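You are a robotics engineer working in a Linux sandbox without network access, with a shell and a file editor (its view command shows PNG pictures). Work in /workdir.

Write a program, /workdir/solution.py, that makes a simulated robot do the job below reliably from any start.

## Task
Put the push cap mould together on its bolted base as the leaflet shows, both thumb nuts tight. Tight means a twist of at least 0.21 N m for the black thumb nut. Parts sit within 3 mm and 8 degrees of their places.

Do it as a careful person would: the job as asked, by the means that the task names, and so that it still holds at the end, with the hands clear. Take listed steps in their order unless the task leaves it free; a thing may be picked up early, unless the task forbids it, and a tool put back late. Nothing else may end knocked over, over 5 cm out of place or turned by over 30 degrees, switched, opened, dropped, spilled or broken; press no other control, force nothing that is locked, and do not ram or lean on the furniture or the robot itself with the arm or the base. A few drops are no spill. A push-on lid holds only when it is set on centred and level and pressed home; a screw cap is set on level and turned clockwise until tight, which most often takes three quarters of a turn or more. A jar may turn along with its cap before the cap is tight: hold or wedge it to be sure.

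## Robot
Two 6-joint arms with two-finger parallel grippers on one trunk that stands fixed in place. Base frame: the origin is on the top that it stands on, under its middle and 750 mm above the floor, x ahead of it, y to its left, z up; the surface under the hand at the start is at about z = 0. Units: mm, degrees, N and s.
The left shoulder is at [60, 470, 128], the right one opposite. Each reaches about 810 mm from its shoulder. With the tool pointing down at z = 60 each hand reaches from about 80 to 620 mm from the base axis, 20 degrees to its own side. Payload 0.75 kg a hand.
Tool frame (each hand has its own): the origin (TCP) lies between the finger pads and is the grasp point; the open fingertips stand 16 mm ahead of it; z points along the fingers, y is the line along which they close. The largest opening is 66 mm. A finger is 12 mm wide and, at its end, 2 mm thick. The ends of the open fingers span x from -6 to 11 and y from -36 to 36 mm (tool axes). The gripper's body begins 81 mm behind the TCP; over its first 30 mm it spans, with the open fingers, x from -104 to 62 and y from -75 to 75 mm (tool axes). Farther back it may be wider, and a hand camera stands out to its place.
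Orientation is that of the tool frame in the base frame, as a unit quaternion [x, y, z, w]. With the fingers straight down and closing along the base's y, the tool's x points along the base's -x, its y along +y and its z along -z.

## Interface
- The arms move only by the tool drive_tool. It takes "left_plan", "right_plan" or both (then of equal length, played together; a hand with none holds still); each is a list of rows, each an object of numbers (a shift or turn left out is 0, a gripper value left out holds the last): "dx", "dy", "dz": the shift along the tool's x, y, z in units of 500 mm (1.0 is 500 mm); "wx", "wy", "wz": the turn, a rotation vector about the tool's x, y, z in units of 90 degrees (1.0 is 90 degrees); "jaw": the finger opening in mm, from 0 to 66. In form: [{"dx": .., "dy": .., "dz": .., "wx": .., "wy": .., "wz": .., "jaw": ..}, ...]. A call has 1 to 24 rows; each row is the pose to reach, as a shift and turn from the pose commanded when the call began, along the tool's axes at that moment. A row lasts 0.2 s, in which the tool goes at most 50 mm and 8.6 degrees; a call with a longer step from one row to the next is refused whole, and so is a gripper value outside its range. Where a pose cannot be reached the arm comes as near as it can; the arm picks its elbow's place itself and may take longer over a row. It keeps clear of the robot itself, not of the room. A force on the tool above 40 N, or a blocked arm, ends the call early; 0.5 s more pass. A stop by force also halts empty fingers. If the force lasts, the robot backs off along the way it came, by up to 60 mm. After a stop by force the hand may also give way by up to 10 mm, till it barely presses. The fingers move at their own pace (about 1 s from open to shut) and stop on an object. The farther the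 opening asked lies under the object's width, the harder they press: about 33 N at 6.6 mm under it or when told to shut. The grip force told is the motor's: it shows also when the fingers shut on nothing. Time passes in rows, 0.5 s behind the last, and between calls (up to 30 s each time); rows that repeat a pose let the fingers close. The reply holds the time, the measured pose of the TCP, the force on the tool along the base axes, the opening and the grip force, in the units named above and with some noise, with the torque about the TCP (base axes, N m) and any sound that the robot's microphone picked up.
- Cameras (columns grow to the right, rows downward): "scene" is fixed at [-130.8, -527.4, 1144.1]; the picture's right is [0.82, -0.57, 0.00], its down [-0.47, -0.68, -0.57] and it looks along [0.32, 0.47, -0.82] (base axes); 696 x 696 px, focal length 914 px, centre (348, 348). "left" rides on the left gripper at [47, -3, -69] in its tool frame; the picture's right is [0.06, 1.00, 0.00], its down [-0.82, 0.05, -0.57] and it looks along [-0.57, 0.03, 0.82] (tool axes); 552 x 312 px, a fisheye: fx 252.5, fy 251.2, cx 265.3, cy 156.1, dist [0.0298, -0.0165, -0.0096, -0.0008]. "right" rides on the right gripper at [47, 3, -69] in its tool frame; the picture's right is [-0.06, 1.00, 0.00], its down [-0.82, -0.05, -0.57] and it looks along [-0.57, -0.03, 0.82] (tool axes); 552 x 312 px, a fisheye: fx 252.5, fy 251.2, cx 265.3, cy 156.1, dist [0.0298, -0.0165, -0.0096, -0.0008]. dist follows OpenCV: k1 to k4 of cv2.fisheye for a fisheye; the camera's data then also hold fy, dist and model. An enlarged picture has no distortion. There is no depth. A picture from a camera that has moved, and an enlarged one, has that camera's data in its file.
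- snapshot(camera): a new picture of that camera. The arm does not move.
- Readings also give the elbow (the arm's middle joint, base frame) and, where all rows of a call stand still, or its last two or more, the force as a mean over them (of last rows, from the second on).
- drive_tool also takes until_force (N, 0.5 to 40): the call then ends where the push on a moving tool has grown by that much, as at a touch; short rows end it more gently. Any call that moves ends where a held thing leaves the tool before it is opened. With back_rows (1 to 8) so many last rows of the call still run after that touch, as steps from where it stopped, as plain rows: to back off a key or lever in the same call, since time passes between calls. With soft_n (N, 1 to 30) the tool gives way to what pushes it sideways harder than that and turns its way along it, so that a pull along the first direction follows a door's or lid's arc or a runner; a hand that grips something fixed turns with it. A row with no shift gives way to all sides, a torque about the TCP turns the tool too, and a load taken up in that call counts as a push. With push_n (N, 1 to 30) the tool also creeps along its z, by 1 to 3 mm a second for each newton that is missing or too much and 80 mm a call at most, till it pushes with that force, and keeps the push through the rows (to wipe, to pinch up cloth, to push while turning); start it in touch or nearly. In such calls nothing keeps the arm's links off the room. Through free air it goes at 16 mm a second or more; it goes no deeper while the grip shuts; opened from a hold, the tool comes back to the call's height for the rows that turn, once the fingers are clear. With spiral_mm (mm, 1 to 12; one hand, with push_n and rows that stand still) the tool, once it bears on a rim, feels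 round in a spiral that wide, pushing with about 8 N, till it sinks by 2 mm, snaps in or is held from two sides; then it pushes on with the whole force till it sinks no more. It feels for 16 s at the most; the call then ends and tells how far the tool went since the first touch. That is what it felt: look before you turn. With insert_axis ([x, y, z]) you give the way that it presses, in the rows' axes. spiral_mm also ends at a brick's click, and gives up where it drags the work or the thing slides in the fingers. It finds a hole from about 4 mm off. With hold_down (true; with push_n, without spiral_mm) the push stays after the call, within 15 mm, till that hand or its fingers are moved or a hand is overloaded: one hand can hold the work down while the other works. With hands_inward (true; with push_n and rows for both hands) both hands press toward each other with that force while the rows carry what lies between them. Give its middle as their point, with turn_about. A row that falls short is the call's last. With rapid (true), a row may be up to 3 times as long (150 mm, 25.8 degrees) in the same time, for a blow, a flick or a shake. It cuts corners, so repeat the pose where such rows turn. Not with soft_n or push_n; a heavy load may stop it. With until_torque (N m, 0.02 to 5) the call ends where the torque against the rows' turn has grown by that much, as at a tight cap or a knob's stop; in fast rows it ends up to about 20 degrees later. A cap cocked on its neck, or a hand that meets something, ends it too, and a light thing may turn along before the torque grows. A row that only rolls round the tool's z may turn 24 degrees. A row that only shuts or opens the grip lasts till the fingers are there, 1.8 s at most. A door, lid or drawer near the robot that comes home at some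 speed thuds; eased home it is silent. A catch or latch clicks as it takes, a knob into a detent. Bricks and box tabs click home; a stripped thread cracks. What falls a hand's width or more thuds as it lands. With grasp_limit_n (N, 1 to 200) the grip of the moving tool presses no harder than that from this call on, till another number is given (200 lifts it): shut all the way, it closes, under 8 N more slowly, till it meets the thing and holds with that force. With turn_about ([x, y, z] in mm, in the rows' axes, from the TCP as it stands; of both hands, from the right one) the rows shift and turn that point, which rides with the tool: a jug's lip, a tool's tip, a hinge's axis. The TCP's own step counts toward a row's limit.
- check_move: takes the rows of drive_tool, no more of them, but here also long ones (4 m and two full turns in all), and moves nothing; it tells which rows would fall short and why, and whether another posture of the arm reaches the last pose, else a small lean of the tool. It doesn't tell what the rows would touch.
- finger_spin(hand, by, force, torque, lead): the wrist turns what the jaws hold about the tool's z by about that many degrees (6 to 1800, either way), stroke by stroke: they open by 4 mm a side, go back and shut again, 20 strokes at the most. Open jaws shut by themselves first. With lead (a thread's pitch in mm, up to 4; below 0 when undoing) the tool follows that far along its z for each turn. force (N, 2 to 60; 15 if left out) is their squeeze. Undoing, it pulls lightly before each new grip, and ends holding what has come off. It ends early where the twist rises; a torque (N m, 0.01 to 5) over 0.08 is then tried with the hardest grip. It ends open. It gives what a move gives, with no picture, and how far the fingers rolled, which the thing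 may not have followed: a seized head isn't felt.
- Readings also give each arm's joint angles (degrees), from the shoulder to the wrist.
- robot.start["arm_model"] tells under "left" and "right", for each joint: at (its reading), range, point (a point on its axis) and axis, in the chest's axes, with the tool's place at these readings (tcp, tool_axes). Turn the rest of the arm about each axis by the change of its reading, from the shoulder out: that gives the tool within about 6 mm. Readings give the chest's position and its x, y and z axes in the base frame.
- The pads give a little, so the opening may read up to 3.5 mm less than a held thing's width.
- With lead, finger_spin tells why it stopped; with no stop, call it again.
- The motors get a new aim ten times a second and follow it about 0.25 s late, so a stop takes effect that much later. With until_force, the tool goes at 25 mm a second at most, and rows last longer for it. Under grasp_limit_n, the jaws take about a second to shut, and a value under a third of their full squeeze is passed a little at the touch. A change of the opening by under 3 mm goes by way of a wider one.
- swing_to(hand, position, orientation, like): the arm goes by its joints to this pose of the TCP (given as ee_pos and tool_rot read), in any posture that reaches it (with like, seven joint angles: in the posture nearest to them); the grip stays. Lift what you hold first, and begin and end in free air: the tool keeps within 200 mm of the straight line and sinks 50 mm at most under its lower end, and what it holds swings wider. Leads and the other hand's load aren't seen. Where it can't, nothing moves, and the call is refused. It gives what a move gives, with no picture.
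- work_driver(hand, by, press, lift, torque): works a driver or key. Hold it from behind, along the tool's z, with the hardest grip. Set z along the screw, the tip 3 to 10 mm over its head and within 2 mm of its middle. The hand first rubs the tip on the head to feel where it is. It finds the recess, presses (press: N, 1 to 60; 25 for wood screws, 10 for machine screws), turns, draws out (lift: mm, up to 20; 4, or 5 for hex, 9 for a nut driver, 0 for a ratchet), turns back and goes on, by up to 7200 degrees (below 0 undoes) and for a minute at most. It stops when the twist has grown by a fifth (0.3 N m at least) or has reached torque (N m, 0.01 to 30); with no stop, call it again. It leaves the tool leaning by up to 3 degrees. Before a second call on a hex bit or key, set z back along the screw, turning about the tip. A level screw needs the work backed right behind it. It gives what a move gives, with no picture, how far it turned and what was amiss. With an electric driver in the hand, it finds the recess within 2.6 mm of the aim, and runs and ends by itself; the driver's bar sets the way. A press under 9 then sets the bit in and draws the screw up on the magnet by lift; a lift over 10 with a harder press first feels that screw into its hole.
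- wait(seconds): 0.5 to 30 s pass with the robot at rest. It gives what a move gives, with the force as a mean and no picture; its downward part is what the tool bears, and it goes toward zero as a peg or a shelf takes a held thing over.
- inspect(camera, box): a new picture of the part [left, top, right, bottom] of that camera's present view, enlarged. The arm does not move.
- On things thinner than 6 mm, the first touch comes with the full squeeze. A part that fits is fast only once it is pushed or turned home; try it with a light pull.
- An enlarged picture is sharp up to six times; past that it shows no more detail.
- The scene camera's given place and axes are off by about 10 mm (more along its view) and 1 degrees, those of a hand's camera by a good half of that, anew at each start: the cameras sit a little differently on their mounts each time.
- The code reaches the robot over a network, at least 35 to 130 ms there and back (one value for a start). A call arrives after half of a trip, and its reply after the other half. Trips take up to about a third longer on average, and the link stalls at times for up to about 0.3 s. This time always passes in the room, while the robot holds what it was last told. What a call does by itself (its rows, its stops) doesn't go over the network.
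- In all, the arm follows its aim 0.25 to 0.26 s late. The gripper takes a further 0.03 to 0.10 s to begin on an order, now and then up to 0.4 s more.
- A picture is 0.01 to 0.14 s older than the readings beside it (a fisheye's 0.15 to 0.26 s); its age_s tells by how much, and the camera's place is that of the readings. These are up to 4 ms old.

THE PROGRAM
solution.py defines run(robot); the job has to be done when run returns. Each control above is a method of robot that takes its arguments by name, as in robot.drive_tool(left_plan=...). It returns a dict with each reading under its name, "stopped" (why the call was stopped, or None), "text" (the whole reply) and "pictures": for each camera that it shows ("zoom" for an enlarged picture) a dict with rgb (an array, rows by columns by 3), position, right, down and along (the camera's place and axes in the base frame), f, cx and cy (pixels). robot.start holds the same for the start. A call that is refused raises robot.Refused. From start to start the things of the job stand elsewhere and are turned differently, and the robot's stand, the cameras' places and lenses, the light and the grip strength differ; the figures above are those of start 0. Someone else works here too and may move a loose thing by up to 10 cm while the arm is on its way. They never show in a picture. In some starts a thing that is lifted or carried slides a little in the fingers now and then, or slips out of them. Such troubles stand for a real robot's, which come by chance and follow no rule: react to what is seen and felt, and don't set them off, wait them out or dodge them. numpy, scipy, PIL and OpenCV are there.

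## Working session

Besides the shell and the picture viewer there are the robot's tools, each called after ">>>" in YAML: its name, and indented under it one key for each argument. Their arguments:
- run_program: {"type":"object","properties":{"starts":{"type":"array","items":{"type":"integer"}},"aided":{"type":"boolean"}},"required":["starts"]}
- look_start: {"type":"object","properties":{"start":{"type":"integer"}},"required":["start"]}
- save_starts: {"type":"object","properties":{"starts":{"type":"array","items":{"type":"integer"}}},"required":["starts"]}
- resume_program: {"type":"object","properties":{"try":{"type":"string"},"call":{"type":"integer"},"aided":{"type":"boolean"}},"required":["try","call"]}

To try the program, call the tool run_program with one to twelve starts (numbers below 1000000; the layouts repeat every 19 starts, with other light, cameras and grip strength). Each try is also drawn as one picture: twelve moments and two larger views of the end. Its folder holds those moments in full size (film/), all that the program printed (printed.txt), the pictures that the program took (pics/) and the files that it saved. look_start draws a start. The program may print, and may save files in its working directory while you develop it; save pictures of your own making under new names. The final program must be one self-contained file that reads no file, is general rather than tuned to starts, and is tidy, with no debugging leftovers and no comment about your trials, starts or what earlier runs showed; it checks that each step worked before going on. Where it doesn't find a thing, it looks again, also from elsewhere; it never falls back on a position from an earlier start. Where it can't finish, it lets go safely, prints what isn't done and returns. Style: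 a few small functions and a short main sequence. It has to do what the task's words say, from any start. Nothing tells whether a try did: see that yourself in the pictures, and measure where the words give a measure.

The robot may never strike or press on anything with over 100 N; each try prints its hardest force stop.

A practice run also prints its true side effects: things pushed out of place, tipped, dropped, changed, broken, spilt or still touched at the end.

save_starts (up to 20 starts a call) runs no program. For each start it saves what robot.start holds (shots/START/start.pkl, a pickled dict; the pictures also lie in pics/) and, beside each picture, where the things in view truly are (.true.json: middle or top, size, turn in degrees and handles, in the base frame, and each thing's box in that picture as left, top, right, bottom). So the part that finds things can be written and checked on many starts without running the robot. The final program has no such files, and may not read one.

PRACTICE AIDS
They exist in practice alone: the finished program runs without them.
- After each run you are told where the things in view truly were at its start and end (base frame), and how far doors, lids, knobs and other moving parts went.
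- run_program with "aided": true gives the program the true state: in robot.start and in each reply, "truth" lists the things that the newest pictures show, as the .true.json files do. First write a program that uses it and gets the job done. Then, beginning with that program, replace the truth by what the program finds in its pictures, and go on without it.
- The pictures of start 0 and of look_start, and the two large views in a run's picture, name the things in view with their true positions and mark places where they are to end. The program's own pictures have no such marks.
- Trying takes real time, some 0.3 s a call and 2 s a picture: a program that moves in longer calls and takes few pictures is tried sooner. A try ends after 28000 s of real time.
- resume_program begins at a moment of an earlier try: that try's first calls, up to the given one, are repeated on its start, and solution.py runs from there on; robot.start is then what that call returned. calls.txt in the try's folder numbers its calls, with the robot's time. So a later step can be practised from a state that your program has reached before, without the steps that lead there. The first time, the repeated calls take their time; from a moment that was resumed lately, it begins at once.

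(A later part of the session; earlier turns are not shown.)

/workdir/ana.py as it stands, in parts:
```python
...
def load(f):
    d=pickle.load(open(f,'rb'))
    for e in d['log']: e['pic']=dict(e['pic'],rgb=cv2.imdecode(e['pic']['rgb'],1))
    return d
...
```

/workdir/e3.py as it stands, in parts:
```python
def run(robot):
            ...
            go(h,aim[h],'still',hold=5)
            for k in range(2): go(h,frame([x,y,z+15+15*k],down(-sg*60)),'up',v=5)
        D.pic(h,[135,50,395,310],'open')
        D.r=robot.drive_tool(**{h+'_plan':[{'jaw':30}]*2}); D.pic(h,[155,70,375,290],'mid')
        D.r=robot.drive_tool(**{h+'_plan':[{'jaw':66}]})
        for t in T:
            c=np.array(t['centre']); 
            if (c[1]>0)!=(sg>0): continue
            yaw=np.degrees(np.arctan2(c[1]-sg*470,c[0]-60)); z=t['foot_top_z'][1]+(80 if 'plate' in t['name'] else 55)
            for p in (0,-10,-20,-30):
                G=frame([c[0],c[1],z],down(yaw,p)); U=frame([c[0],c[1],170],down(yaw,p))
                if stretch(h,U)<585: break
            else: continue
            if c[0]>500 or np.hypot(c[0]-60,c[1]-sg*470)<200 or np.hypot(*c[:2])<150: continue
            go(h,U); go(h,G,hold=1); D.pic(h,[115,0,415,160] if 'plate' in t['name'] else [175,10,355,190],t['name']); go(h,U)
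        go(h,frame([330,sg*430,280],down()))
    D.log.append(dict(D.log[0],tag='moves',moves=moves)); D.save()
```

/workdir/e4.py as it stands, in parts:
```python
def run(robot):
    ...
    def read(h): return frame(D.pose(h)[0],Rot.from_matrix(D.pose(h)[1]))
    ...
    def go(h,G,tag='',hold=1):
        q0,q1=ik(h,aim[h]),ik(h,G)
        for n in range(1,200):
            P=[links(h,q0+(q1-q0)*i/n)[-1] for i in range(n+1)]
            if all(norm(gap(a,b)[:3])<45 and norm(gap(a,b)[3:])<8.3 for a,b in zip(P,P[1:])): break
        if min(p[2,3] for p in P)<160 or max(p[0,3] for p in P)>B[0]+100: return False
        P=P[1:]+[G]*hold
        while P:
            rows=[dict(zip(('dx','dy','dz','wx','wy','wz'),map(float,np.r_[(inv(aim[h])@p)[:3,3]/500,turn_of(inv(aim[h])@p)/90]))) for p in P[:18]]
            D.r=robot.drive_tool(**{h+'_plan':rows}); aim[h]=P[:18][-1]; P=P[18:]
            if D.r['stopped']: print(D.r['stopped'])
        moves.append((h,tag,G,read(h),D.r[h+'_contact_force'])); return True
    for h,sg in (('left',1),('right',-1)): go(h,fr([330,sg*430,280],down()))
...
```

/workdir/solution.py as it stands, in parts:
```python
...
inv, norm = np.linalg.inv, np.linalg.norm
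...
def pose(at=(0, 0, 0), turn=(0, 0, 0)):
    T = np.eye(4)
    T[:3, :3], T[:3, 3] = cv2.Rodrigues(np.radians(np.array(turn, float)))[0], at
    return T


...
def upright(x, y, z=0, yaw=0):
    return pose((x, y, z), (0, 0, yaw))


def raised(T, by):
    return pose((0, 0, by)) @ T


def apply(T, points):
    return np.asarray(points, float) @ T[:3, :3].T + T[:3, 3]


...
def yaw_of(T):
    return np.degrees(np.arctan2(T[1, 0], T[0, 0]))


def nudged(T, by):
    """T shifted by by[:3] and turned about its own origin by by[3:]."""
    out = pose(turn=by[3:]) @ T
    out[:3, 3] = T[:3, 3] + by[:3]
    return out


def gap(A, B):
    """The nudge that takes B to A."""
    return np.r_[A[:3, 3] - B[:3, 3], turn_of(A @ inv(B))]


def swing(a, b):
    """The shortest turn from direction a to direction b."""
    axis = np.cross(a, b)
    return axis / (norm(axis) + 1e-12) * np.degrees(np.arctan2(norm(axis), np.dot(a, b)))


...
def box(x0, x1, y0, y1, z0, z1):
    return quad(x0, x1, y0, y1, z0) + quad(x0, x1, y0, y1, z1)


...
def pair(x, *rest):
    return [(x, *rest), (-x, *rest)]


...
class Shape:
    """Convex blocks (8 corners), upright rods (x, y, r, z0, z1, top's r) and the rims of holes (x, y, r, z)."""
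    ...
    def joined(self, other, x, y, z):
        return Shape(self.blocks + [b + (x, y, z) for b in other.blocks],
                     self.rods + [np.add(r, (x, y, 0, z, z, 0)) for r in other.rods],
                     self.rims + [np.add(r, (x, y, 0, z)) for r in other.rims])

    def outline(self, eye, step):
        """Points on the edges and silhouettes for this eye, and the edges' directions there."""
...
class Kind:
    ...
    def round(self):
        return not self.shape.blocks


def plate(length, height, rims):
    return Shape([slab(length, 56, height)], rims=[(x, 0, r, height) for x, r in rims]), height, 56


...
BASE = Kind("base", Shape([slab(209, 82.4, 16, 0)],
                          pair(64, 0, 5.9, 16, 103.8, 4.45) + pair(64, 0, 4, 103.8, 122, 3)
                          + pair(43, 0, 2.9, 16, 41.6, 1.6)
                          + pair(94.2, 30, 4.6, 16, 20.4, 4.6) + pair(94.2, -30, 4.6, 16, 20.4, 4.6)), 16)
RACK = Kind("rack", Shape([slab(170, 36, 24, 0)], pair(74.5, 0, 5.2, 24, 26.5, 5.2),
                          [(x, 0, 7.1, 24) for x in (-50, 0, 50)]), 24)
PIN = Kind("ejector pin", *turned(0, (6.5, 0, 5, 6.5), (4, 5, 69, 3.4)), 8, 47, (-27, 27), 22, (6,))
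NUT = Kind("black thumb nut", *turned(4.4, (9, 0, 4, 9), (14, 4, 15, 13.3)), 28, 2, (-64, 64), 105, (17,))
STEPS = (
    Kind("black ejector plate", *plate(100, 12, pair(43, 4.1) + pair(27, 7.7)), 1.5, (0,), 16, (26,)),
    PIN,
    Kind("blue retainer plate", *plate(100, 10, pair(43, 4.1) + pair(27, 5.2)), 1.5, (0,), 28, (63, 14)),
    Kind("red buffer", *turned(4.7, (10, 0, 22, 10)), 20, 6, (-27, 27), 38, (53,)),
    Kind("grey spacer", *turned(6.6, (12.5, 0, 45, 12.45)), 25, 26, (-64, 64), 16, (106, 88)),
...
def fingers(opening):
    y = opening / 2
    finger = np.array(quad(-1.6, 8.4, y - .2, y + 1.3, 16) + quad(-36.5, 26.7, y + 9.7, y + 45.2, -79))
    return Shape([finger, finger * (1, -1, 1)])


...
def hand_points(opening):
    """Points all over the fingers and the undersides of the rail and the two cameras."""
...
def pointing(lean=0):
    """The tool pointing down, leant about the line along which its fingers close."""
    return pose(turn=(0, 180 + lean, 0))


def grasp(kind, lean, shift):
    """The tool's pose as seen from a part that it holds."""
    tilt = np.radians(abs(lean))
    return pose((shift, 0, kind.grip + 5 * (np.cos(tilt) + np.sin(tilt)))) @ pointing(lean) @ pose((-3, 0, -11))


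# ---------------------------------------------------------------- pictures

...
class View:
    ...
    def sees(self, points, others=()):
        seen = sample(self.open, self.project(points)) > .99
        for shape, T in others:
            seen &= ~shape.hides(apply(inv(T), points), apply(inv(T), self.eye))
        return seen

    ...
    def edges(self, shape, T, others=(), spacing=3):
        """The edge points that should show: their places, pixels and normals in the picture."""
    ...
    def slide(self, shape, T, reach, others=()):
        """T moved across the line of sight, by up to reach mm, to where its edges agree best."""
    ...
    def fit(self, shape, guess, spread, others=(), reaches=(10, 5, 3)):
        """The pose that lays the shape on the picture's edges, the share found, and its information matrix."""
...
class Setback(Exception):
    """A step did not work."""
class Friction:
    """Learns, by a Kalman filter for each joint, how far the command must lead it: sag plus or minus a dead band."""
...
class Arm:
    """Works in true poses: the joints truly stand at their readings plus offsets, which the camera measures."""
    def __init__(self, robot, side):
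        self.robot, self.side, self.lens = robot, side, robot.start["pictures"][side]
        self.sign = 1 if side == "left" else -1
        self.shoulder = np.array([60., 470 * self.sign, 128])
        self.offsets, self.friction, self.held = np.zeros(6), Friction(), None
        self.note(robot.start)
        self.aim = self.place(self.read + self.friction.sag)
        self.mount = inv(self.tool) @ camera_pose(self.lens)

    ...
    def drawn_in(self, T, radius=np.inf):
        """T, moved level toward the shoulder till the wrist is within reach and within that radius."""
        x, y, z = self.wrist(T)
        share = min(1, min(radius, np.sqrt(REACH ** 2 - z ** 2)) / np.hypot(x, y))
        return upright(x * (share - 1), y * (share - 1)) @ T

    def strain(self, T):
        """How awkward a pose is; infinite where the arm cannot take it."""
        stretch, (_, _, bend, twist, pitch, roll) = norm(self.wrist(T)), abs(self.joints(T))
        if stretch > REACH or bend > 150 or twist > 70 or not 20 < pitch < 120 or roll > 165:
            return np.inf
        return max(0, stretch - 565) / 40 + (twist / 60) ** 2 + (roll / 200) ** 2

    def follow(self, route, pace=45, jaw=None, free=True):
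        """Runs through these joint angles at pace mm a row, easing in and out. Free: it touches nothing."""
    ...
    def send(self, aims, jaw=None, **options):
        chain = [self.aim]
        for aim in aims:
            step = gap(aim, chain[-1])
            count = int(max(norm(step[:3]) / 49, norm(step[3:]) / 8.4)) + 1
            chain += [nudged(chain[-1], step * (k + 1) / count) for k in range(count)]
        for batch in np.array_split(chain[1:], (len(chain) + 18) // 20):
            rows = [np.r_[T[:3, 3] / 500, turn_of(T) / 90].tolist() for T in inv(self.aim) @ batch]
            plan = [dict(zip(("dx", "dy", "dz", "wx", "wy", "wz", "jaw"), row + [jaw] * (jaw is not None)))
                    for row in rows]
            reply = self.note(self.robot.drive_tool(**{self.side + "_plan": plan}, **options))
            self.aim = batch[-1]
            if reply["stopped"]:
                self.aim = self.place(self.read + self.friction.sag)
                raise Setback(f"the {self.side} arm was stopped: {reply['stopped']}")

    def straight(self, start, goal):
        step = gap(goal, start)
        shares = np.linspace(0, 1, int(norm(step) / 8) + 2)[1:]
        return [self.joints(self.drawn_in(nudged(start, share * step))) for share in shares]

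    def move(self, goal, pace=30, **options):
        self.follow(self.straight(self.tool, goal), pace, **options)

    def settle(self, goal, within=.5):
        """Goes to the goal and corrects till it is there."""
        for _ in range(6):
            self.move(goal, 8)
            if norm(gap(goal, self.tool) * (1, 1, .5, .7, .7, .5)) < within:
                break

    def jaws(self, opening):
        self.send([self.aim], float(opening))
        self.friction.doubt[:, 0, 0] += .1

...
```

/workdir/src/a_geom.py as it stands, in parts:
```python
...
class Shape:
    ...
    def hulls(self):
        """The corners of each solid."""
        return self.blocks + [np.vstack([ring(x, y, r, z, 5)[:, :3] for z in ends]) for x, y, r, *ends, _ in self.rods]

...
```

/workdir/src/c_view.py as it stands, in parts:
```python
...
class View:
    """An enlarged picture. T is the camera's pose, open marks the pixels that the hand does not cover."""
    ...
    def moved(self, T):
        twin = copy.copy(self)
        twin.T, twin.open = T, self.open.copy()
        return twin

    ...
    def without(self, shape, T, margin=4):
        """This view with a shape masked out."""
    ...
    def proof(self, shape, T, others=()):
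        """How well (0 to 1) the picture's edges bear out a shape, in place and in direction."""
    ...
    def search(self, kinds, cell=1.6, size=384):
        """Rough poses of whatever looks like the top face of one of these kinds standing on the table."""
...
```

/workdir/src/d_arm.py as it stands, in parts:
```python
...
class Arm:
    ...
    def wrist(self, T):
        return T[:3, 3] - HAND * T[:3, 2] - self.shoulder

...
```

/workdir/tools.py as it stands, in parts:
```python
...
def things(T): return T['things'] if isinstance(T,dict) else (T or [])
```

```bash
cd /workdir && cat > src/e_bench.py <<'E'
# ---------------------------------------------------------------- what lies on the table

CELL, CORNER, CELLS = 2.5, np.array([-240., -760.]), (416, 608)
ROBOT = Shape([box(-240, -15, -25, 25, 0, 600), box(-15, 22, -25, 25, 0, 220)],
              [(0, 0, 48, 0, 55, 48), (0, 0, 36, 0, 130, 36)]
              + [(60, y, r, 0, z, r) for y in (-470, 470) for r, z in ((105, 18), (68, 170))])


@dataclass(eq=False)
class Thing:
    kind: Kind
    T: np.ndarray
    score: float = 1


def cells(points):
    return ((points[..., :2] - CORNER) / CELL).round().clip(0, np.subtract(CELLS, 1)).astype("i4")


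def widened(grid, by):
    size = 2 * round(by / CELL) + 1
    return cv2.dilate(grid.astype("f4"), cv2.getStructuringElement(cv2.MORPH_ELLIPSE, (size, size)))


def is_green(colours):
    red, green, blue = np.moveaxis(colours, -1, 0)
    return (green > 1.05 * red + 2) & (green > .95 * blue)


class Bench:
    """The things found so far, and a map of where the table was seen bare, covered, or covered by the leaflet."""

    def __init__(self):
        self.base, self.mould, self.things = None, BASE.shape, []
        self.ground = np.dstack([np.moveaxis(np.indices(CELLS), 0, 2) * CELL + CORNER, np.zeros(CELLS)])
        self.bare, self.covered, self.bright = np.zeros((3, *CELLS), bool)

    def standing(self, but=None):
        return [(self.mould, self.base)] + [(t.kind.shape, t.T) for t in self.things if t is not but]

    def chart(self, view):
        colours = view.colours(self.ground)
        for shape, T in self.standing():
            if view.sees(np.vstack([apply(T, corners) for corners in shape.hulls()])).any():
                view = view.without(shape, T)
        seen = view.sees(self.ground)
        self.bare |= seen & is_green(colours)
        self.covered |= seen & (self.ground[..., 0] > 130)
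        self.bright |= seen & (colours.min(2) > 150)

    def skyline(self, but=None):
        """Returns a function that tells how badly points come too near to anything but that thing."""
        heights = np.zeros(CELLS, "f4")
        solids = [apply(T, c) for shape, T in self.standing(but) + [(ROBOT, pose())] for c in shape.hulls()]
        for corners in sorted(solids, key=lambda c: c[:, 2].max()):
            cv2.fillConvexPoly(heights, cv2.convexHull(cells(corners)[:, ::-1].copy()), corners[:, 2].max())
        covered = widened(widened(self.bare | ~self.covered, 8) == 0, 8) > 0
        paper = cv2.morphologyEx(widened(self.bright, 15) * covered, cv2.MORPH_OPEN, np.ones((3, 90)))
        heights = np.maximum(heights, (LEAFLET_SLOPE * CELL * np.cumsum(widened(paper, 5), 0)).clip(0, 290))
        layers = [(widened(heights, margin), cost) for margin, cost in ((2.5, 20), (5, 2), (10, .5))]
        unknown = widened(covered & (heights == 0) & (widened(paper, 20) == 0), 5)

        def crowding(points):
            at, z = tuple(cells(points).T), points[:, 2].clip(0) + 1.5
            return (sum(cost * np.tanh((layer[at] - z).max().clip(0) / 6) for layer, cost in layers)
                    + 3 * (unknown[at] * (1 - z / 200).clip(0) ** 2).max())
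        return crowding

    def identify(self, view, kinds):
        """The things of these kinds in a view."""
        found = []
        for kind, T in view.search(kinds):
            T = view.fit(kind.shape, T, (3, 3, 1.5, .4, .4, 3), reaches=(5, 3))[0]
            found.append(Thing(kind, T, view.proof(kind.shape, T)))
        return found


E
sed -i 's/^ROBOT = Shape/LEAFLET_SLOPE = 2.\nROBOT = Shape/' src/e_bench.py
cat > src/f_job.py <<'E'
# ---------------------------------------------------------------- the work

CLEAR = 134.    # what travels at this height passes over the posts


@dataclass(eq=False)
class Stance:
    """How an arm stands to a part: grip is the tool's pose as seen from the part."""
    cost: float
    arm: Arm
    grip: np.ndarray


def cheapest(stances):
    return min(stances, key=lambda stance: stance.cost)


def corners_of(shape, T):
    return apply(T, np.vstack(shape.hulls()))


class Fitter:
    def __init__(self, robot):
        self.robot, self.bench = robot, Bench()
        self.arms = [Arm(robot, side) for side in ("left", "right")]
        self.busy = None

    # ---- getting about

    def body(self, arm):
        """Points on the hand and on what it holds."""
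        points = hand_points(round(arm.opening))
        if arm.held:
            points = np.vstack([points, apply(arm.held.T, arm.held.kind.shape.outline((0, 0, 0), 5)[0])])
        return points

    def aloft(self, arm, T):
        return arm.drawn_in(raised(T, max(0, CLEAR - apply(T, self.body(arm))[:, 2].min())))

    def travel(self, arm, goal, jaw=None):
        """Up, across and down to the goal, with the other arm out of the way."""
        if self.busy not in (None, arm):
            self.park(self.busy)
        self.busy = arm
        start, end, body = self.aloft(arm, arm.tool), self.aloft(arm, goal), self.body(arm)
        crowding = self.bench.skyline() if self.bench.base is not None else lambda points: 0
        routes = [[arm.joints(T) for T in (start, arm.drawn_in(start, radius), arm.drawn_in(end, radius), end)]
                  for radius in (600, 450, 380, 310, 240)]
        across = min(routes, key=lambda route: round(max(crowding(apply(arm.place(joints), body))
                                                         for joints in np.linspace(*route[1:3], 20)), 1))
        arm.follow(arm.straight(arm.tool, start) + across + arm.straight(end, goal), jaw=jaw)

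    def outpost(self, arm, radius, bearing, height=270):
        return upright(*arm.shoulder[:2], height, -arm.sign * bearing) @ upright(radius, 0) @ pointing()

    def park(self, arm):
        self.travel(arm, self.outpost(arm, 250, 5))
        self.busy = None

    def look(self, arm, points, margin=.05):
        return arm.look(points, margin).without(fingers(arm.opening), arm.tool)

    # ---- calibration and survey

    def find_camera(self, arm):
        """Measures from the open fingers where the camera sits on the hand."""
        shape = fingers(arm.opening)
        for bearing in (5, 35, 60):
            self.travel(arm, self.outpost(arm, 250, bearing))
            view = arm.look(apply(arm.tool, box(-25, 8, -45, 45, -5, 16)), 0).moved(arm.mount)
            guesses = [view.slide(shape, pose(arm.mount[:3, 2] * depth), 18) for depth in range(-21, 22, 3)]
            fits = [view.fit(shape, pose(apply(T, (3, 0, 10)) - (3, 0, 10)), (5, 5, 5, .4, .4, .4), (), (20, 10, 5))
                    for T in guesses]
            T, share, _ = max(fits, key=lambda fit: fit[1])
            if share > .4:
                arm.mount = inv(T) @ arm.mount
                return
        raise Setback(f"the {arm.side} camera does not show the fingers")

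    def sweep(self, arm):
        """Pictures of this arm's side of the table."""
        views = []
        for radius, bearing in ((250, 5), (420, 0), (420, 30), (420, 58), (420, 85), (250, 115), (250, 58)):
            self.travel(arm, self.outpost(arm, radius, bearing))
            views.append(self.look(arm, apply(arm.tool, [(47, -180, 270), (47, 180, 270), (-200, 0, 270)]), 0))
        return views

    def find_base(self, views):
        found = []
        for view in views:
            for _, T in view.search([BASE]):
                T = view.fit(BASE.shape, T, (10, 10, 10, 3, 3, 3), reaches=(20, 10, 5, 3))[0]
                found.append(Thing(BASE, T, view.proof(BASE.shape, T)))
        best = max(found, key=lambda thing: thing.score, default=None)
        if not best or best.score < .5:
            raise Setback("the base was not found")
        return upright(*best.T[:2, 3], 0, yaw_of(best.T))

    def sight_base(self, arm, base):
        """Sees the base from three sides: the joint readings, and the base as seen from the tool."""
        bearing, sightings = arm.joints(base @ pointing())[0], []
        for roll, height in ((-80, 175), (0, 230), (80, 175)):
            tool = upright(*base[:2, 3], height, bearing + roll) @ pointing()
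            self.travel(arm, arm.drawn_in(tool, 490))
            view = self.look(arm, corners_of(BASE.shape, base), .12)
            guesses = [view.slide(BASE.shape, base @ upright(0, 0, 0, yaw), 70) for yaw in (-6, -2, 2, 6)]
            T, share, _ = max((view.fit(BASE.shape, T, (10, 10, 10, 3, 3, 3), reaches=(20, 12, 8, 5, 3, 3))
                               for T in guesses), key=lambda fit: fit[1])
            if share > .55:
                sightings.append((arm, arm.read, inv(arm.tool) @ T))
        if len(sightings) < 2:
            raise Setback(f"the {arm.side} camera does not show the base")
        return sightings

    def calibrate(self, base):
        """Finds the joint offsets, and the place of the base, with which all sightings agree."""
        sightings = [s for arm in self.arms[::-1] for s in self.sight_base(arm, base)]

        def misfit(x):
            self.arms[0].offsets, self.arms[1].offsets = x[:6], x[6:12]
            self.bench.base = base @ upright(x[12], x[13], 0, x[14])
            gaps = [gap(arm.place(read + arm.offsets) @ seen, self.bench.base) for arm, read, seen in sightings]
            return np.r_[x[:12] / 2.5, np.ravel(np.divide(gaps, (.7, .7, .7, .3, .3, .15)))]
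        misfit(least_squares(misfit, np.zeros(15), loss="soft_l1", f_scale=2).x)

    def survey(self):
        views = []
        self.park(self.arms[1])
        for arm in self.arms:
            self.find_camera(arm)
            views += self.sweep(arm)
        self.calibrate(self.find_base(views))
        views = [view.moved(view.arm.place(view.read + view.arm.offsets) @ view.arm.mount) for view in views]
        self.take_stock(views)
        for view in views:
            self.bench.chart(view)

    def take_stock(self, views):
        pass

    # ---- planning

    def stance(self, arm, kind, T, grip, rise, crowding):
        """The best side from which to hold a part at T by this grip, with room to lift it by rise."""
        stances = []
        for yaw in range(0, 360, 15 if kind.round else 180):
            turned_grip = upright(0, 0, 0, yaw) @ grip
            tool = T @ turned_grip
            cost = arm.strain(tool)
            if cost < np.inf:
                cost += arm.strain(raised(tool, rise)) + crowding(apply(tool, hand_points(min(66, kind.width + 14))))
            stances.append(Stance(cost, arm, turned_grip))
        return cheapest(stances)

    def plan(self, thing, seat):
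        """How to take a thing and how and where to put it: in its seat, or first on a free spot nearer by."""
        kind, crowding, options = thing.kind, self.bench.skyline(thing), []
        shifts = (0,) if kind.round else (0, 9)
        for arm, lean, shift in itertools.product(self.arms, (0, -12, -20, -28, -36, 12, 20, 28, 36), shifts):
            grip = grasp(kind, lean, -3 if kind is NUT and lean == 0 else shift)
            take = self.stance(arm, kind, thing.T, grip, 35, crowding)
            put = self.stance(arm, kind, seat, grip, CLEAR - kind.level, crowding)
            take.cost += (lean / 25) ** 2 + shift / 20
            put.cost += (lean / 30) ** 2 + 100 * (kind is NUT and lean != 0)
            options.append((take, put))
        take, put = min(options, key=lambda pair: pair[0].cost + pair[1].cost)
        first, last = (cheapest(stances) for stances in zip(*options))
        if take.cost + put.cost <= first.cost + last.cost + (10 if kind is PIN else 1.5) < np.inf:
            return take, put, seat
        return first, *self.relay(kind, first, last, seat, crowding)

    def relay(self, kind, take, put, seat, crowding):
        """A stance and a bare spot at which to set a part down, so that it can be taken anew for its seat."""
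        bare = self.bench.bare.astype("u1")
        for shape, T in self.bench.standing():
            cv2.fillConvexPoly(bare, cv2.convexHull(cells(corners_of(shape, T))[:, ::-1].copy()), 0)
        room = CELL * cv2.distanceTransform(bare, cv2.DIST_L2, 5)[::8, ::8]
        spots = self.bench.ground[::8, ::8][room > (45 if kind.round else 55)]
        reach = np.max([abs(norm(spots[:, :2] - s.arm.shoulder[:2], axis=1) - 380) for s in (take, put)], 0)
        footprint, options = kind.shape.outline((0, 0, 0), 5)[0] * (1.15, 1.3, 1), []
        for x, y, _ in spots[np.argsort(reach)[:30]]:
            spot = upright(x, y, 0, take.arm.joints(upright(x, y) @ pointing())[0])
            down, up = (self.stance(s.arm, kind, spot, s.grip, 70, crowding) for s in (take, put))
            options.append((down.cost + up.cost + crowding(apply(spot, footprint)), down, spot))
        cost, down, spot = min(options, key=lambda option: option[0], default=(np.inf, None, None))
        if take.cost + put.cost + cost > 15:
            raise Setback(f"no way was found to reach the {kind.name}")
        return down, spot

    # ---- handling

    def inspect_thing(self, arm, thing):
        """Measures a loose thing from close by."""
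        shape, others = thing.kind.shape, self.bench.standing(thing)
        view = self.look(arm, corners_of(shape, thing.T), .15)
        guess = view.slide(shape, thing.T, 10, others)
        T = view.fit(shape, upright(*guess[:3, 3], yaw_of(guess)), (3, 3, 1, .3, .3, 3), others, (16, 8, 4))[0]
        if view.proof(shape, T, others) < .4:
            raise Setback(f"the {thing.kind.name} is not where it was")
        thing.T = T

    def pick(self, thing, stance):
        arm, kind = stance.arm, thing.kind
        above = kind.height - kind.grip + 6
        self.travel(arm, arm.drawn_in(thing.T @ stance.grip @ pose((0, 0, -above - (35 if kind.round else 55)))),
                    min(66., kind.width + 30.))
        self.inspect_thing(arm, thing)
        tool = thing.T @ stance.grip
        arm.move(raised(tool, above), 20, jaw=min(66., kind.width + 14.))
        arm.settle(tool, .8)
        arm.jaws(0)
        arm.held = Thing(kind, inv(arm.tool) @ thing.T)
        if not -5 < arm.opening - kind.width < 1.5:
            raise Setback(f"the fingers missed the {kind.name}")
        arm.move(raised(tool, 30), 12)

    def measure_hold(self, arm, view):
        """Measures how the held part lies between the fingers."""
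        held, view = arm.held, view.moved(arm.mount)
        pads = pose((3, 0, 10))
        shape = Shape().joined(held.kind.shape, *-apply(inv(held.T), pads[:3, 3]) * (1 - held.kind.round, 0, 1))
        shift = pose(apply(inv(held.T), pads[:3, 3]) * (1 - held.kind.round, 0, 1))
        guess = held.T @ shift
        guess[1, 3] = 0
        if held.kind.round:
            guess = nudged(guess, np.r_[0, 0, 0, swing(guess[:3, 2], guess[:3, 2] * (1, 0, 1))])
        else:
            guess = nudged(guess, np.r_[0, 0, 0, swing(guess[:3, 1], guess[:3, 1] * (0, 1, 0))])
        T, share, _ = view.fit(shape, guess, (1.5, .7, 1, .5, 1.5, .5), reaches=(20, 10, 5, 4))
        if share < .35:
            raise Setback(f"the {held.kind.name} does not lie in the fingers as it should")
        held.T = T @ inv(shift)

    def vantage(self, arm, tool):
        """A place beside the mould from which the camera sees it past a held plate."""
        crowding, body = self.bench.skyline(), self.body(arm)
        places = [self.aloft(arm, tool @ pose((35, side, 0))) for side in (-110, 110)]
        return min(places, key=lambda T: arm.strain(raised(T, -5)) + crowding(apply(T, body)))

    def aim_at(self, arm, seat):
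        """Sees the held part and the mould in one picture: the tool pose that seats the part."""
        window = [(20, -50, 25), (20, 50, 25), (-45, 0, 0), (40, 0, 100)]
        view = self.look(arm, apply(arm.tool, window))
        self.measure_hold(arm, view)
        view = view.without(arm.held.kind.shape, arm.tool @ arm.held.T, 5)
        base, share, _ = view.fit(self.bench.mould, self.bench.base, (2, 2, 2, .5, .5, .5), reaches=(14, 7, 4, 3))
        if share < .35:
            raise Setback("the mould does not look as it should")
        return base @ inv(self.bench.base) @ seat @ inv(arm.held.T)

    def release(self, arm, rise):
        kind, arm.held = arm.held.kind, None
        tool = arm.tool
        arm.jaws(min(66, kind.width + 10))
        arm.move(raised(tool, rise), 15)

    def lower(self, arm, goal, start, end):
        """Lowers the held part in short stages from start to end above the goal; False if it is held up."""
        for height in np.linspace(start, end, int((start - end) / 22) + 2)[1:]:
            arm.move(raised(goal, height), 7, free=False)
            if gap(arm.tool, goal)[2] > max(height, 0) + 2.5:
                arm.move(raised(goal, height - 3), 7, free=False)
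                if gap(arm.tool, goal)[2] > max(height, 0) + 2:
                    return False
        return True

    def insert(self, arm, seat):
        kind = arm.held.kind
        tool, first = seat @ inv(arm.held.T), kind.entries[0]
        self.travel(arm, raised(tool, first + 14) if kind.round else self.vantage(arm, tool))
        goal = self.aim_at(arm, seat)
        if not kind.round:
            arm.move(self.aloft(arm, goal))
            arm.move(raised(goal, first + 10), 15)
        arm.settle(raised(goal, first + 3))
        if kind.round:
            goal = self.aim_at(arm, seat)
            arm.settle(raised(goal, first + 1.5))
        if kind is NUT:
            return self.screw(arm, goal)
        stages = [first] + [entry - 5 for entry in kind.entries if entry > 7] + [-1.5]
        if not all(self.lower(arm, goal, *stage) for stage in itertools.pairwise(stages)):
            raise Setback(f"the {kind.name} does not go in")
        self.release(arm, 45)

    def screw(self, arm, goal):
        pass

    def fit_part(self, kind, x):
        seat = self.bench.base @ upright(x, 0, kind.level)
        while True:
            thing = min((t for t in self.bench.things if t.kind is kind), key=lambda t: -t.T[1, 3] * seat[1, 0] * x)
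            take, put, place = self.plan(thing, seat)
            self.pick(thing, take)
            self.bench.things.remove(thing)
            arm, there = take.arm, place @ put.grip @ inv(take.grip)
            if place is seat:
                self.insert(arm, there)
                self.bench.mould = self.bench.mould.joined(kind.shape, x, 0, kind.level)
                return
            goal = there @ inv(arm.held.T)
            self.travel(arm, raised(goal, 20))
            arm.settle(raised(goal, 5), 1)
            self.lower(arm, goal, 5, -1.5)
            self.release(arm, 30)
            self.bench.things.append(Thing(kind, there))


E
cat > devwrap.py <<'E'

# ================= dev only
import pickle, time as _time, traceback, os
np.set_printoptions(precision=2, suppress=True, linewidth=220)
_LOG=None; _T0=_time.time()
def log(*a):
    global _LOG
    if _LOG is None: _LOG=open('log.txt','w')
    print(*a,file=_LOG,flush=True)
class Proxy:
    def __init__(s,robot):
        s._r=robot; s.start=robot.start; s.Refused=robot.Refused; s.n=0; s.calls=[]; s.truth=_things(robot.start.get('truth')); s.truth0=s.truth; s.last=robot.start; Proxy.it=s
    def __getattr__(s,name):
        if name.startswith('_'): raise AttributeError(name)
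        def call(**kw):
            s.n+=1
            r=getattr(s._r,name)(**kw)
            e={k:v for k,v in r.items() if k!='pictures'}
            if name=='inspect':
                s.truth=_things(r.get('truth')); p=r['pictures']['zoom']
                e['pic']=dict(p,rgb=cv2.imencode('.jpg',p['rgb'],[cv2.IMWRITE_JPEG_QUALITY,97,cv2.IMWRITE_JPEG_SAMPLING_FACTOR,cv2.IMWRITE_JPEG_SAMPLING_FACTOR_444])[1])
            else:
                s.last=r
                extra=[l for l in r['text'].split('\n') if not l.startswith(('left_','right_','chest','time_s'))]
                if r.get('stopped') or name!='drive_tool' or len(' '.join(extra))>60 or 'sound' in r['text'].lower(): log('  #%d %s TEXT'%(s.n,name),' '.join(extra)[:500])
            s.calls.append((name,kw,e)); return r
        return call
    def __reduce__(s): return (int,(0,))
def _things(T): return T['things'] if isinstance(T,dict) else (T or [])
def wrap(cls,name,after=None,before=None):
    f=getattr(cls,name,None)
    if f is None: return
    def g(*a,**k):
        if before: before(*a,**k)
        r=f(*a,**k)
        if after: after(r,*a,**k)
        return r
    setattr(cls,name,g)
def _follow(r,arm,route,pace=45,**k):
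    L=Proxy.it.last; log('  #%d t%.0f %s p%d'%(Proxy.it.n,L['time_s'],arm.side[0],pace),arm.tool[:3,3].round(1),'err',gap(arm.tool,arm.place(route[-1])).round(1),'F',L[arm.side+'_contact_force'],'o',arm.opening)
wrap(Arm,'follow',_follow)
wrap(Arm,'jaws',lambda r,arm,o,**k:log('  #%d jaws'%Proxy.it.n,o,'->',arm.opening,Proxy.it.last[arm.side+'_grip_force'],arm.tool[:3,3].round(1)))
def _look(v,arm,*a,**k):
    v.n=Proxy.it.n; near=[t for t in Proxy.it.truth if norm(np.array(t['centre'])-arm.tool[:3,3])<(45 if arm.held else 100)]
    log('  #%d look f%.0f'%(v.n,v.f),*['| %s %s y%s t%s'%(t['name'][:12],t['centre'],t['yaw'],t['tilt']) for t in near if not arm.held or t['name']==arm.held.kind.name][:3])
wrap(Arm,'look',_look)
_FITS=[]; _QUIET=[0]
def _fit(r,v,shape,guess,spread,others=(),*a,**k):
    if _QUIET[0]: return
    log('    fit %.2f'%r[1],r[0][:3,3].round(1),'d',gap(r[0],guess)); _FITS.append((v.n,v.edges(shape,r[0],others)[1:],r[1]))
wrap(View,'fit',_fit)
def quiet(cls,name):
    f=getattr(cls,name,None)
    def g(*a,**k):
        _QUIET[0]+=1
        try: return f(*a,**k)
        finally: _QUIET[0]-=1
    if f: setattr(cls,name,g)
for _n in('find_camera','find_base','sight_base','take_stock'): quiet(Fitter,_n)
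quiet(Bench,'identify')
wrap(Fitter,'sight_base',lambda r,*a:log('sightings',len(r)))
wrap(Fitter,'calibrate',lambda r,f,*a:log('CAL',*[(a.offsets,a.mount[:3,3]) for a in f.arms],f.bench.base[:2,3],yaw_of(f.bench.base)))
def _st(s): return '%s c%.1f lean%.0f'%(s.arm.side,s.cost,np.degrees(np.arcsin(s.grip[2,0])))
wrap(Fitter,'plan',lambda r,f,t,seat,*a:log('PLAN',t.kind.name,t.T[:3,3].round(),_st(r[0]),_st(r[1]),r[2][:3,3].round()))
def _check(f,kind,x,*a):
    log('PART',kind.name,x,'call',Proxy.it.n,'real %.0f cpu %.0f'%(_time.time()-_T0,_time.process_time())); os.makedirs('ck',exist_ok=True)
    b=f.bench; pickle.dump(dict(arms=[dict({k:v for k,v in vars(a).items() if k not in('robot','friction','lens','held')},lens=dict(a.lens,rgb=np.zeros((312,552,0))),fr=vars(a.friction)) for a in f.arms],busy=f.busy and f.busy.side,base=b.base,things=[(t.kind.name,t.T,t.score) for t in b.things],maps=np.packbits([b.bare,b.covered,b.bright]),next=(kind.name,x)),open('ck/%d.pkl'%Proxy.it.n,'wb'))
wrap(Fitter,'fit_part',before=_check)
KINDS={k.name:k for k in (*STEPS,RACK)}
ORDER=[(k,x) for k in STEPS for x in k.seats]
def restore(robot,path):
    d=pickle.load(open(path,'rb')); f=Fitter.__new__(Fitter); f.robot=robot; f.bench=b=Bench(); f.arms=[]
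    for e in d['arms']:
        a=Arm.__new__(Arm); a.__dict__.update(e); a.robot=robot; a.held=None; a.friction=Friction(); a.friction.__dict__.update(e['fr']); f.arms.append(a)
    f.busy={a.side:a for a in f.arms}.get(d['busy']); b.base=d['base']; b.things=[Thing(KINDS[n],T,s) for n,T,s in d['things']]
    b.bare,b.covered,b.bright=np.unpackbits(d['maps']).reshape(3,*CELLS).astype(bool)
    i=[(k.name,x) for k,x in ORDER].index(d['next'])
    for k,x in ORDER[:i]: b.mould=b.mould.joined(k.shape,x,0,k.level)
    return f,i
def truth_stock(f,views):
    T=list(Proxy.it.truth0)
    for name,kw,e in Proxy.it.calls:
        for t in _things(e.get('truth')):
            if not any(norm(np.subtract(t['centre'],u['centre']))<5 for u in T): T.append(t)
    f.bench.things=[Thing(KINDS[t['name']],upright(*t['centre'][:2],t['foot_top_z'][0],0 if KINDS[t['name']].round else t['yaw'])) for t in T if t['name'] in KINDS]
    p=min((t.T for t in f.bench.things if t.kind is PIN),key=lambda T:T[1,3]); f.bench.things.append(Thing(RACK,upright(*p[:2,3],0,90)))
    log('stock',len(f.bench.things))
def guarded(main):
    def run(robot):
        P=Proxy(robot)
        try: main(P)
        except Exception as e: log(traceback.format_exc()); print('ERR',repr(e)[:200])
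        finally:
            pickle.dump(dict(calls=P.calls,fits=_FITS,start=dict(robot.start,pictures={k:dict(p,rgb=np.zeros((*p['rgb'].shape[:2],0))) for k,p in robot.start.get('pictures',{}).items()})),open('log.pkl','wb'))
            log('END real %.0f cpu %.0f'%(_time.time()-_T0,_time.process_time()))
    return run
E
cat > x1.py <<'E'
Fitter.take_stock=truth_stock
@guarded
def run(robot):
    f=Fitter(robot); f.survey()
    for k,x in ORDER[:15]: f.fit_part(k,x)
    _check(f,*ORDER[15])
E
cat > build.sh <<'E'
#!/bin/sh
# build.sh [experiment.py]: with an argument, a development build; without, the final program
cd /workdir
if [ -n "$1" ]; then cat src/*.py devwrap.py "$1" > solution.py; else cat src/*.py > solution.py; fi
python3 -c "import solution; print('ok', len(open('solution.py').readlines()))"
E
chmod +x build.sh; ./build.sh x1.py
```

```text
ok 1030
```

```bash
cd /workdir && ls shots/0 shots/0/pics; python3 - <<'E'
import json,glob
for s in range(19):
    T={}
    for f in glob.glob(f'/workdir/shots/{s}/pics/*.true.json'):
        d=json.load(open(f)); d=d['things'] if isinstance(d,dict) else d
        for t in d: T[tuple(t['centre'])]=t
    print(s,len(T),end='; ')
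E
cat > dry.py <<'E'
import sys,os,json,glob
for f in sorted(glob.glob('/workdir/src/*.py'))+['/workdir/devwrap.py']: exec(compile(open(f).read(),f,'exec'))
os.makedirs('/tmp/dry',exist_ok=True); os.chdir('/tmp/dry')
def layout(s):
    T={}
    for f in glob.glob(f'/workdir/shots/{s}/pics/*.true.json'):
        for t in _things(json.load(open(f))): T[tuple(t['centre'])]=t
    return list(T.values())
OFF={4:(-100,0),5:(-50,0),9:(-150,-50),11:(0,50),13:(0,50),16:(-50,-50),18:(0,-100)}
class Fake:
    class Refused(Exception): pass
    def __init__(s,n):
        s.start=pickle.load(open(f'/workdir/shots/{n}/start.pkl','rb')); s.start['truth']=layout(n); s.r={k:v for k,v in s.start.items() if k!='pictures'}; s.r['text']=''
        s.a={h:Arm(s,h) for h in('left','right')}
    def drive_tool(s,**kw):
        for h,a in s.a.items():
            if h+'_plan' not in kw: continue
            A=a.aim; assert len(kw[h+'_plan'])<=24
            for row in kw[h+'_plan']:
                x=np.array([row[k] for k in("dx","dy","dz","wx","wy","wz")]); T=A@pose(x[:3]*500,x[3:]*90); g=gap(T,a.aim)
                assert norm(g[:3])<50 and norm(g[3:])<8.6,g
                a.aim=T; q=a.joints(T)
                if norm(a.wrist(T))>600 or abs(q[5])>174 or q[4]>126: print('LIMIT',q,norm(a.wrist(T)))
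                c=q-a.friction.sag*1.2; a.read=np.clip(a.read,c-a.friction.band*1.2,c+a.friction.band*1.2); s.r['time_s']+=.2
                if 'jaw' in row: s.r[h+'_opening']=row['jaw'] or Fake.width-2
            T=a.place(a.read); s.r[h+'_ee_pos']=(T[:3,3]+np.random.randn(3)*.1).round(1); s.r[h+'_tool_rot']=Rotation.from_matrix(T[:3,:3]).as_quat().round(3)
        s.r['time_s']+=.6; return dict(s.r)
    def inspect(s,camera,box):
        assert 0<=box[0]<box[2]<=552 and 0<=box[1]<box[3]<=312; log('box',box)
        return dict(pictures=dict(zoom=dict(rgb=np.zeros((20,20,3),'u1'),f=400,cx=10,cy=10)))
View.fit=lambda v,s,g,*a,**k:(g,1,None); View.slide=lambda v,s,T,*a:T; View.proof=lambda *a:1
wrap(Fitter,'pick',before=lambda f,t,s:setattr(Fake,'width',t.kind.width))
def _plan(r,f,t,*a): print(t.kind.name.split()[-1][:3],r[0].arm.side[0]+'%d'%round(np.degrees(np.arcsin(r[0].grip[2,0]))),'%.1f/%.1f'%(r[0].cost,r[1].cost),'>'*bool(r[2][2,3]<5),end='; ')
wrap(Fitter,'plan',_plan)
if __name__=='__main__':
  for n in map(int,sys.argv[1:]):
    P=Proxy(Fake(n)); f=Fitter(P); o=np.array(OFF.get(n,(0,0))); b=f.bench; print('\nS',n,end=' ')
    f.park(f.arms[1]); [f.sweep(a) for a in f.arms]; f.calibrate(upright(*(o+(305,50)),0,90))
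    P.truth0=[t for t in P.truth0 if 'pin' not in t['name']]+[dict(name='ejector pin',centre=[480+o[0],y+o[1],39],foot_top_z=[4,73],yaw=0) for y in(-150,-200)]; P.calls=[]; truth_stock(f,[])
    g=b.ground[...,:2]-o; b.bright=b.covered=(g[...,0]>540)&(abs(g[...,1]-70)<210); b.bare=~b.bright&(g[...,0]>0)
    Fitter.screw=lambda f,arm,*a:f.release(arm,30)
    for k,x in ORDER:
        try:
            if any(t.kind is k for t in b.things): f.fit_part(k,x)
            else: b.mould=b.mould.joined(k.shape,x,0,k.level)
        except Setback as e: print('SETBACK',e)
    print('calls',P.n,'t',round(P.last['time_s']),'cpu',round(_time.process_time()))
E
python3 dry.py 2
```

```text
shots/0:
pics
start.pkl

shots/0/pics:
000_left.json
000_left.png
000_left.true.json
000_right.json
000_right.png
000_right.true.json
000_scene.json
000_scene.png
000_scene.true.json
0 16; 1 16; 2 16; 3 16; 4 16; 5 16; 6 16; 7 16; 8 16; 9 16; 10 16; 11 16; 12 16; 13 16; 14 16; 15 16; 16 16; 17 16; 18 16; 
S 2 pla l0 0.7/0.6 ; pin r-12 0.2/0.5 ; pin r-28 1.3/0.9 ; pla l0 0.8/0.6 ; buf l0 0.0/0.1 ; buf l12 0.2/0.2 ; spa r0 0.0/0.2 ; spa l0 0.0/0.0 ; pla l0 0.0/0.1 ; cor r-12 0.2/0.2 ; cor r-20 0.6/0.7 ; pla l-20 1.7/0.7 ; bus r-12 0.2/0.2 ; bus l0 0.0/0.0 ; bus r-12 0.2/0.7 ; nut l0 0.1/0.7 ; calls 319 t 426 cpu 6
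```

```bash
cd /workdir && grep box /tmp/dry/log.txt | sort | uniq -c | sort -rn | head -5; grep -A22 "PART ejector pin -27" /tmp/dry/log.txt | cut -c1-110; python3 dry.py 0 1 3 4 5 6 7 8 9 10 11 12 13 14 15 16 17 18 | sed 's/[a-z]* [lr]-*[0-9]* 0\.[0-9]\/0\.[0-9] ; //g'
```

```text
     14 box [145, 4, 386, 251]
     14 box [144, 6, 384, 250]
      7 box [146, 0, 386, 218]
      7 box [144, 0, 384, 218]
      1 box [94, 0, 320, 204]
PART ejector pin -27 call 60 real 1 cpu 1
PLAN ejector pin [ 480. -200.    4.] right c0.2 lean-12 right c0.5 lean-12 [302.  23.  22.]
  #61 t86 l p45 [309.2 448.1 270.5] err [ 0.2 -0.1  0.5 -0.  -0.1 -0. ] F [0.4, 0.5, 0.0] o 66.0
  #62 t89 r p45 [ 469.3 -206.8  130.6] err [ 0.1 -0.6  0.7  0.1  0.  -0.2] F [0.2, -0.5, -0.6] o 38.0
box [202, 10, 329, 135]
  #63 look f400
  #64 t90 r p20 [ 480.2 -200.    96.2] err [-0.4 -0.3 -0.1 -0.   0.1 -0.1] F [0.2, -0.5, -0.6] o 22.0
  #65 t92 r p8 [ 480.8 -199.6   68.5] err [ 0.2  0.1  0.2 -0.  -0.   0.1] F [0.2, -0.5, -0.6] o 22.0
  #66 jaws 0 -> 6 0.2 [ 480.6 -199.6   68.4]
  #67 t94 r p12 [ 480.3 -199.9   96.9] err [-0.3 -0.2 -1.4 -0.1 -0.   0. ] F [0.2, -0.5, -0.6] o 6
  #68 t97 r p45 [302.3  24.  107.6] err [ 0.1  0.1  1.2  0.  -0.2  0. ] F [0.2, -0.5, -0.6] o 6
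box [145, 4, 386, 251]
  #69 look f400
  #70 t98 r p8 [301.8  24.   95.3] err [-0.5  0.1 -0.1 -0.1  0.   0. ] F [0.2, -0.5, -0.6] o 6
box [145, 4, 386, 251]
  #71 look f400
  #72 t99 r p8 [302.   23.8  93.7] err [-0.3 -0.1 -0.2  0.  -0.   0. ] F [0.2, -0.5, -0.6] o 6
  #73 t101 r p7 [302.2  23.9  85.2] err [-0.1  0.   0.3 -0.1  0.1 -0. ] F [0.2, -0.5, -0.6] o 6
  #74 jaws 18 -> 18.0 0.2 [302.5  23.9  85.1]
  #75 t103 r p15 [302.1  24.  129.3] err [-0.1  0.1 -0.9 -0.1  0.1  0.1] F [0.2, -0.5, -0.6] o 18.0
PART ejector pin 27 call 75 real 1 cpu 2
PLAN ejector pin [ 480. -150.    4.] right c1.3 lean-28 right c0.9 lean-28 [308.  77.  22.]
  #76 t106 r p45 [ 452.4 -166.   125.3] err [ 0.2  0.   0.8  0.1 -0.   0. ] F [0.2, -0.5, -0.6] o 38.0

S 0 pin r-28 1.3/0.9 ; cor r0 0.1/0.0 >; bus r-12 0.3/0.0 >; calls 342 t 448 cpu 7

S 1 pin r-28 1.3/0.9 ; spa r0 0.0/0.0 >; bus r0 0.0/0.0 >; calls 343 t 452 cpu 14

S 3 pin r-28 1.3/0.9 ; bus r0 0.0/0.0 >; calls 327 t 429 cpu 20

S 4 pla l0 1.0/0.5 ; spa r0 0.0/0.0 >; nut r-12 0.7/0.0 >; calls 340 t 449 cpu 26

S 5 bus r0 0.0/0.0 >; calls 331 t 432 cpu 32

S 6 pin r-28 1.3/0.9 ; buf l12 1.2/0.2 ; bus r0 0.0/0.0 >; calls 331 t 440 cpu 39

S 7 pin r-28 1.3/0.9 ; nut l-20 2.2/0.0 >; calls 332 t 444 cpu 45

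S 8 pin r-28 1.3/0.9 ; bus r0 0.0/0.0 >; calls 327 t 427 cpu 51

S 9 buf r20 8.9/0.5 ; calls 325 t 429 cpu 56

S 10 pin r-28 1.3/0.9 ; spa r-12 0.2/0.0 >; bus r0 0.0/0.0 >; calls 340 t 448 cpu 63

S 11 pin r-28 1.3/1.2 ; pin r-36 2.1/1.9 ; spa r-20 1.4/0.4 ; bus r0 0.0/0.0 >; nut r0 0.0/0.0 >; calls 342 t 455 cpu 70

S 12 pin r-28 1.3/0.9 ; spa r0 0.0/0.0 >; pla l-12 1.2/0.3 ; calls 329 t 438 cpu 76

S 13 pin r-28 1.3/1.2 ; pin r-36 2.1/1.9 ; bus r0 0.0/0.0 >; nut r0 0.0/0.0 >; calls 344 t 456 cpu 82

S 14 pin r-28 1.3/0.9 ; spa r0 0.0/0.0 >; bus r0 0.0/0.0 >; calls 344 t 446 cpu 89

S 15 pin r-28 1.3/0.9 ; cor l0 1.1/0.0 ; pla l-20 1.6/0.7 ; bus r0 0.0/0.0 >; calls 326 t 421 cpu 95

S 16 pla l0 1.0/0.5 ; calls 315 t 404 cpu 100

S 17 pin r-28 1.3/0.9 ; bus r0 0.0/0.0 >; calls 331 t 434 cpu 107

S 18 pla l0 0.0/0.0 >; buf l12 0.2/1.2 ; calls 327 t 423 cpu 112
```

>>> run_program:
  starts: [2,7]
  aided: true

```text
start 2: the program ran to its end; ended at 98 s after 70 calls; force stops 0; side effects: mo ejector is still touched; picture: runs/010_start2/film.png
truly, at the start (base frame, mm): black ejector plate middle [183.0, 226.0, 6.0], turned -176.0 degrees; blue retainer plate middle [423.0, 188.0, 5.0], turned 44.0 degrees; silver core plate middle [397.0, 437.0, 8.0], turned -166.0 degrees; gold cavity plate middle [480.0, 5.0, 10.0], turned -86.0 degrees; ejector pin middle [480.0, -150.0, 39.0], turned -90.0 degrees; red buffer middle [391.0, 338.0, 11.0], turned 66.0 degrees; grey spacer middle [112.0, -185.0, 22.0], turned 52.0 degrees; copper core middle [428.0, -234.0, 11.0], turned 88.0 degrees; brass guide bush middle [178.0, -33.0, 13.0], turned -137.0 degrees; ejector pin middle [480.0, -200.0, 39.0], turned -90.0 degrees; red buffer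 middle [300.0, 358.0, 11.0], turned -62.0 degrees; grey spacer middle [226.0, 35.0, 22.0], turned 131.0 degrees; copper core middle [279.0, -132.0, 11.0], turned -136.0 degrees; brass guide bush middle [510.0, -117.0, 13.0], turned 77.0 degrees; steel sprue bush middle [545.0, -252.0, 16.0], turned -16.0 degrees; black thumb nut middle [414.0, 41.0, 8.0], turned -5.0 degrees
truly, at the end (base frame, mm): black ejector plate middle [305.0, 50.0, 22.0], turned 89.0 degrees; blue retainer plate middle [423.0, 188.0, 5.0], turned 44.0 degrees; silver core plate middle [397.0, 437.0, 8.0], turned -166.0 degrees; gold cavity plate middle [480.0, 5.0, 10.0], turned -86.0 degrees; ejector pin middle [480.0, -150.0, 39.0], turned -90.0 degrees; red buffer middle [391.0, 338.0, 11.0], turned 66.0 degrees; grey spacer middle [112.0, -185.0, 22.0], turned 52.0 degrees; copper core middle [428.0, -234.0, 11.0], turned 88.0 degrees; brass guide bush middle [178.0, -33.0, 13.0], turned -137.0 degrees; ejector pin middle [480.0, -200.0, 39.0], turned -90.0 degrees; red buffer middle [300.0, 358.0, 11.0], turned -62.0 degrees; grey spacer middle [226.0, 35.0, 22.0], turned 131.0 degrees; copper core middle [279.0, -132.0, 11.0], turned -136.0 degrees; brass guide bush middle [510.0, -117.0, 13.0], turned 77.0 degrees; steel sprue bush middle [545.0, -252.0, 16.0], turned -16.0 degrees; black thumb nut middle [414.0, 41.0, 8.0], turned -5.0 degrees
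ERR Setback('the black ejector plate does not go in')

start 7: the program ran to its end; ended at 125 s after 90 calls; force stops 0; side effects: mo pin1 is still touched; picture: runs/010_start7/film.png
truly, at the start (base frame, mm): black ejector plate middle [151.0, 218.0, 6.0], turned 154.0 degrees; blue retainer plate middle [219.0, 382.0, 5.0], turned -148.0 degrees; silver core plate middle [439.0, 265.0, 8.0], turned 90.0 degrees; gold cavity plate middle [464.0, 11.0, 10.0], turned -82.0 degrees; ejector pin middle [480.0, -150.0, 39.0], turned -90.0 degrees; red buffer middle [470.0, 380.0, 11.0], turned 30.0 degrees; grey spacer middle [192.0, 41.0, 22.0], turned -179.0 degrees; copper core middle [222.0, -21.0, 11.0], turned 93.0 degrees; brass guide bush middle [207.0, -101.0, 13.0], turned -93.0 degrees; ejector pin middle [480.0, -200.0, 39.0], turned -90.0 degrees; red buffer middle [545.0, 313.0, 11.0], turned 21.0 degrees; grey spacer middle [458.0, -357.0, 22.0], turned 25.0 degrees; copper core middle [325.0, -168.0, 11.0], turned 91.0 degrees; brass guide bush middle [341.0, -271.0, 13.0], turned -56.0 degrees; steel sprue bush middle [394.0, -201.0, 16.0], turned 39.0 degrees; black thumb nut middle [368.0, 96.0, 8.0], turned -88.0 degrees
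truly, at the end (base frame, mm): black ejector plate middle [305.0, 50.0, 22.0], turned 90.0 degrees; blue retainer plate middle [219.0, 382.0, 5.0], turned -148.0 degrees; silver core plate middle [439.0, 265.0, 8.0], turned 90.0 degrees; gold cavity plate middle [464.0, 11.0, 10.0], turned -82.0 degrees; ejector pin middle [480.0, -150.0, 39.0], turned -90.0 degrees; red buffer middle [470.0, 380.0, 11.0], turned 30.0 degrees; grey spacer middle [192.0, 41.0, 22.0], turned -179.0 degrees; copper core middle [222.0, -21.0, 11.0], turned 93.0 degrees; brass guide bush middle [207.0, -101.0, 13.0], turned -93.0 degrees; ejector pin middle [304.0, 23.0, 65.0], turned -28.0 degrees; red buffer middle [545.0, 313.0, 11.0], turned 21.0 degrees; grey spacer middle [458.0, -357.0, 22.0], turned 25.0 degrees; copper core middle [325.0, -168.0, 11.0], turned 91.0 degrees; brass guide bush middle [341.0, -271.0, 13.0], turned -56.0 degrees; steel sprue bush middle [394.0, -201.0, 16.0], turned 39.0 degrees; black thumb nut middle [368.0, 96.0, 8.0], turned -88.0 degrees
ERR Setback('the ejector pin does not lie in the fingers as it should')
```

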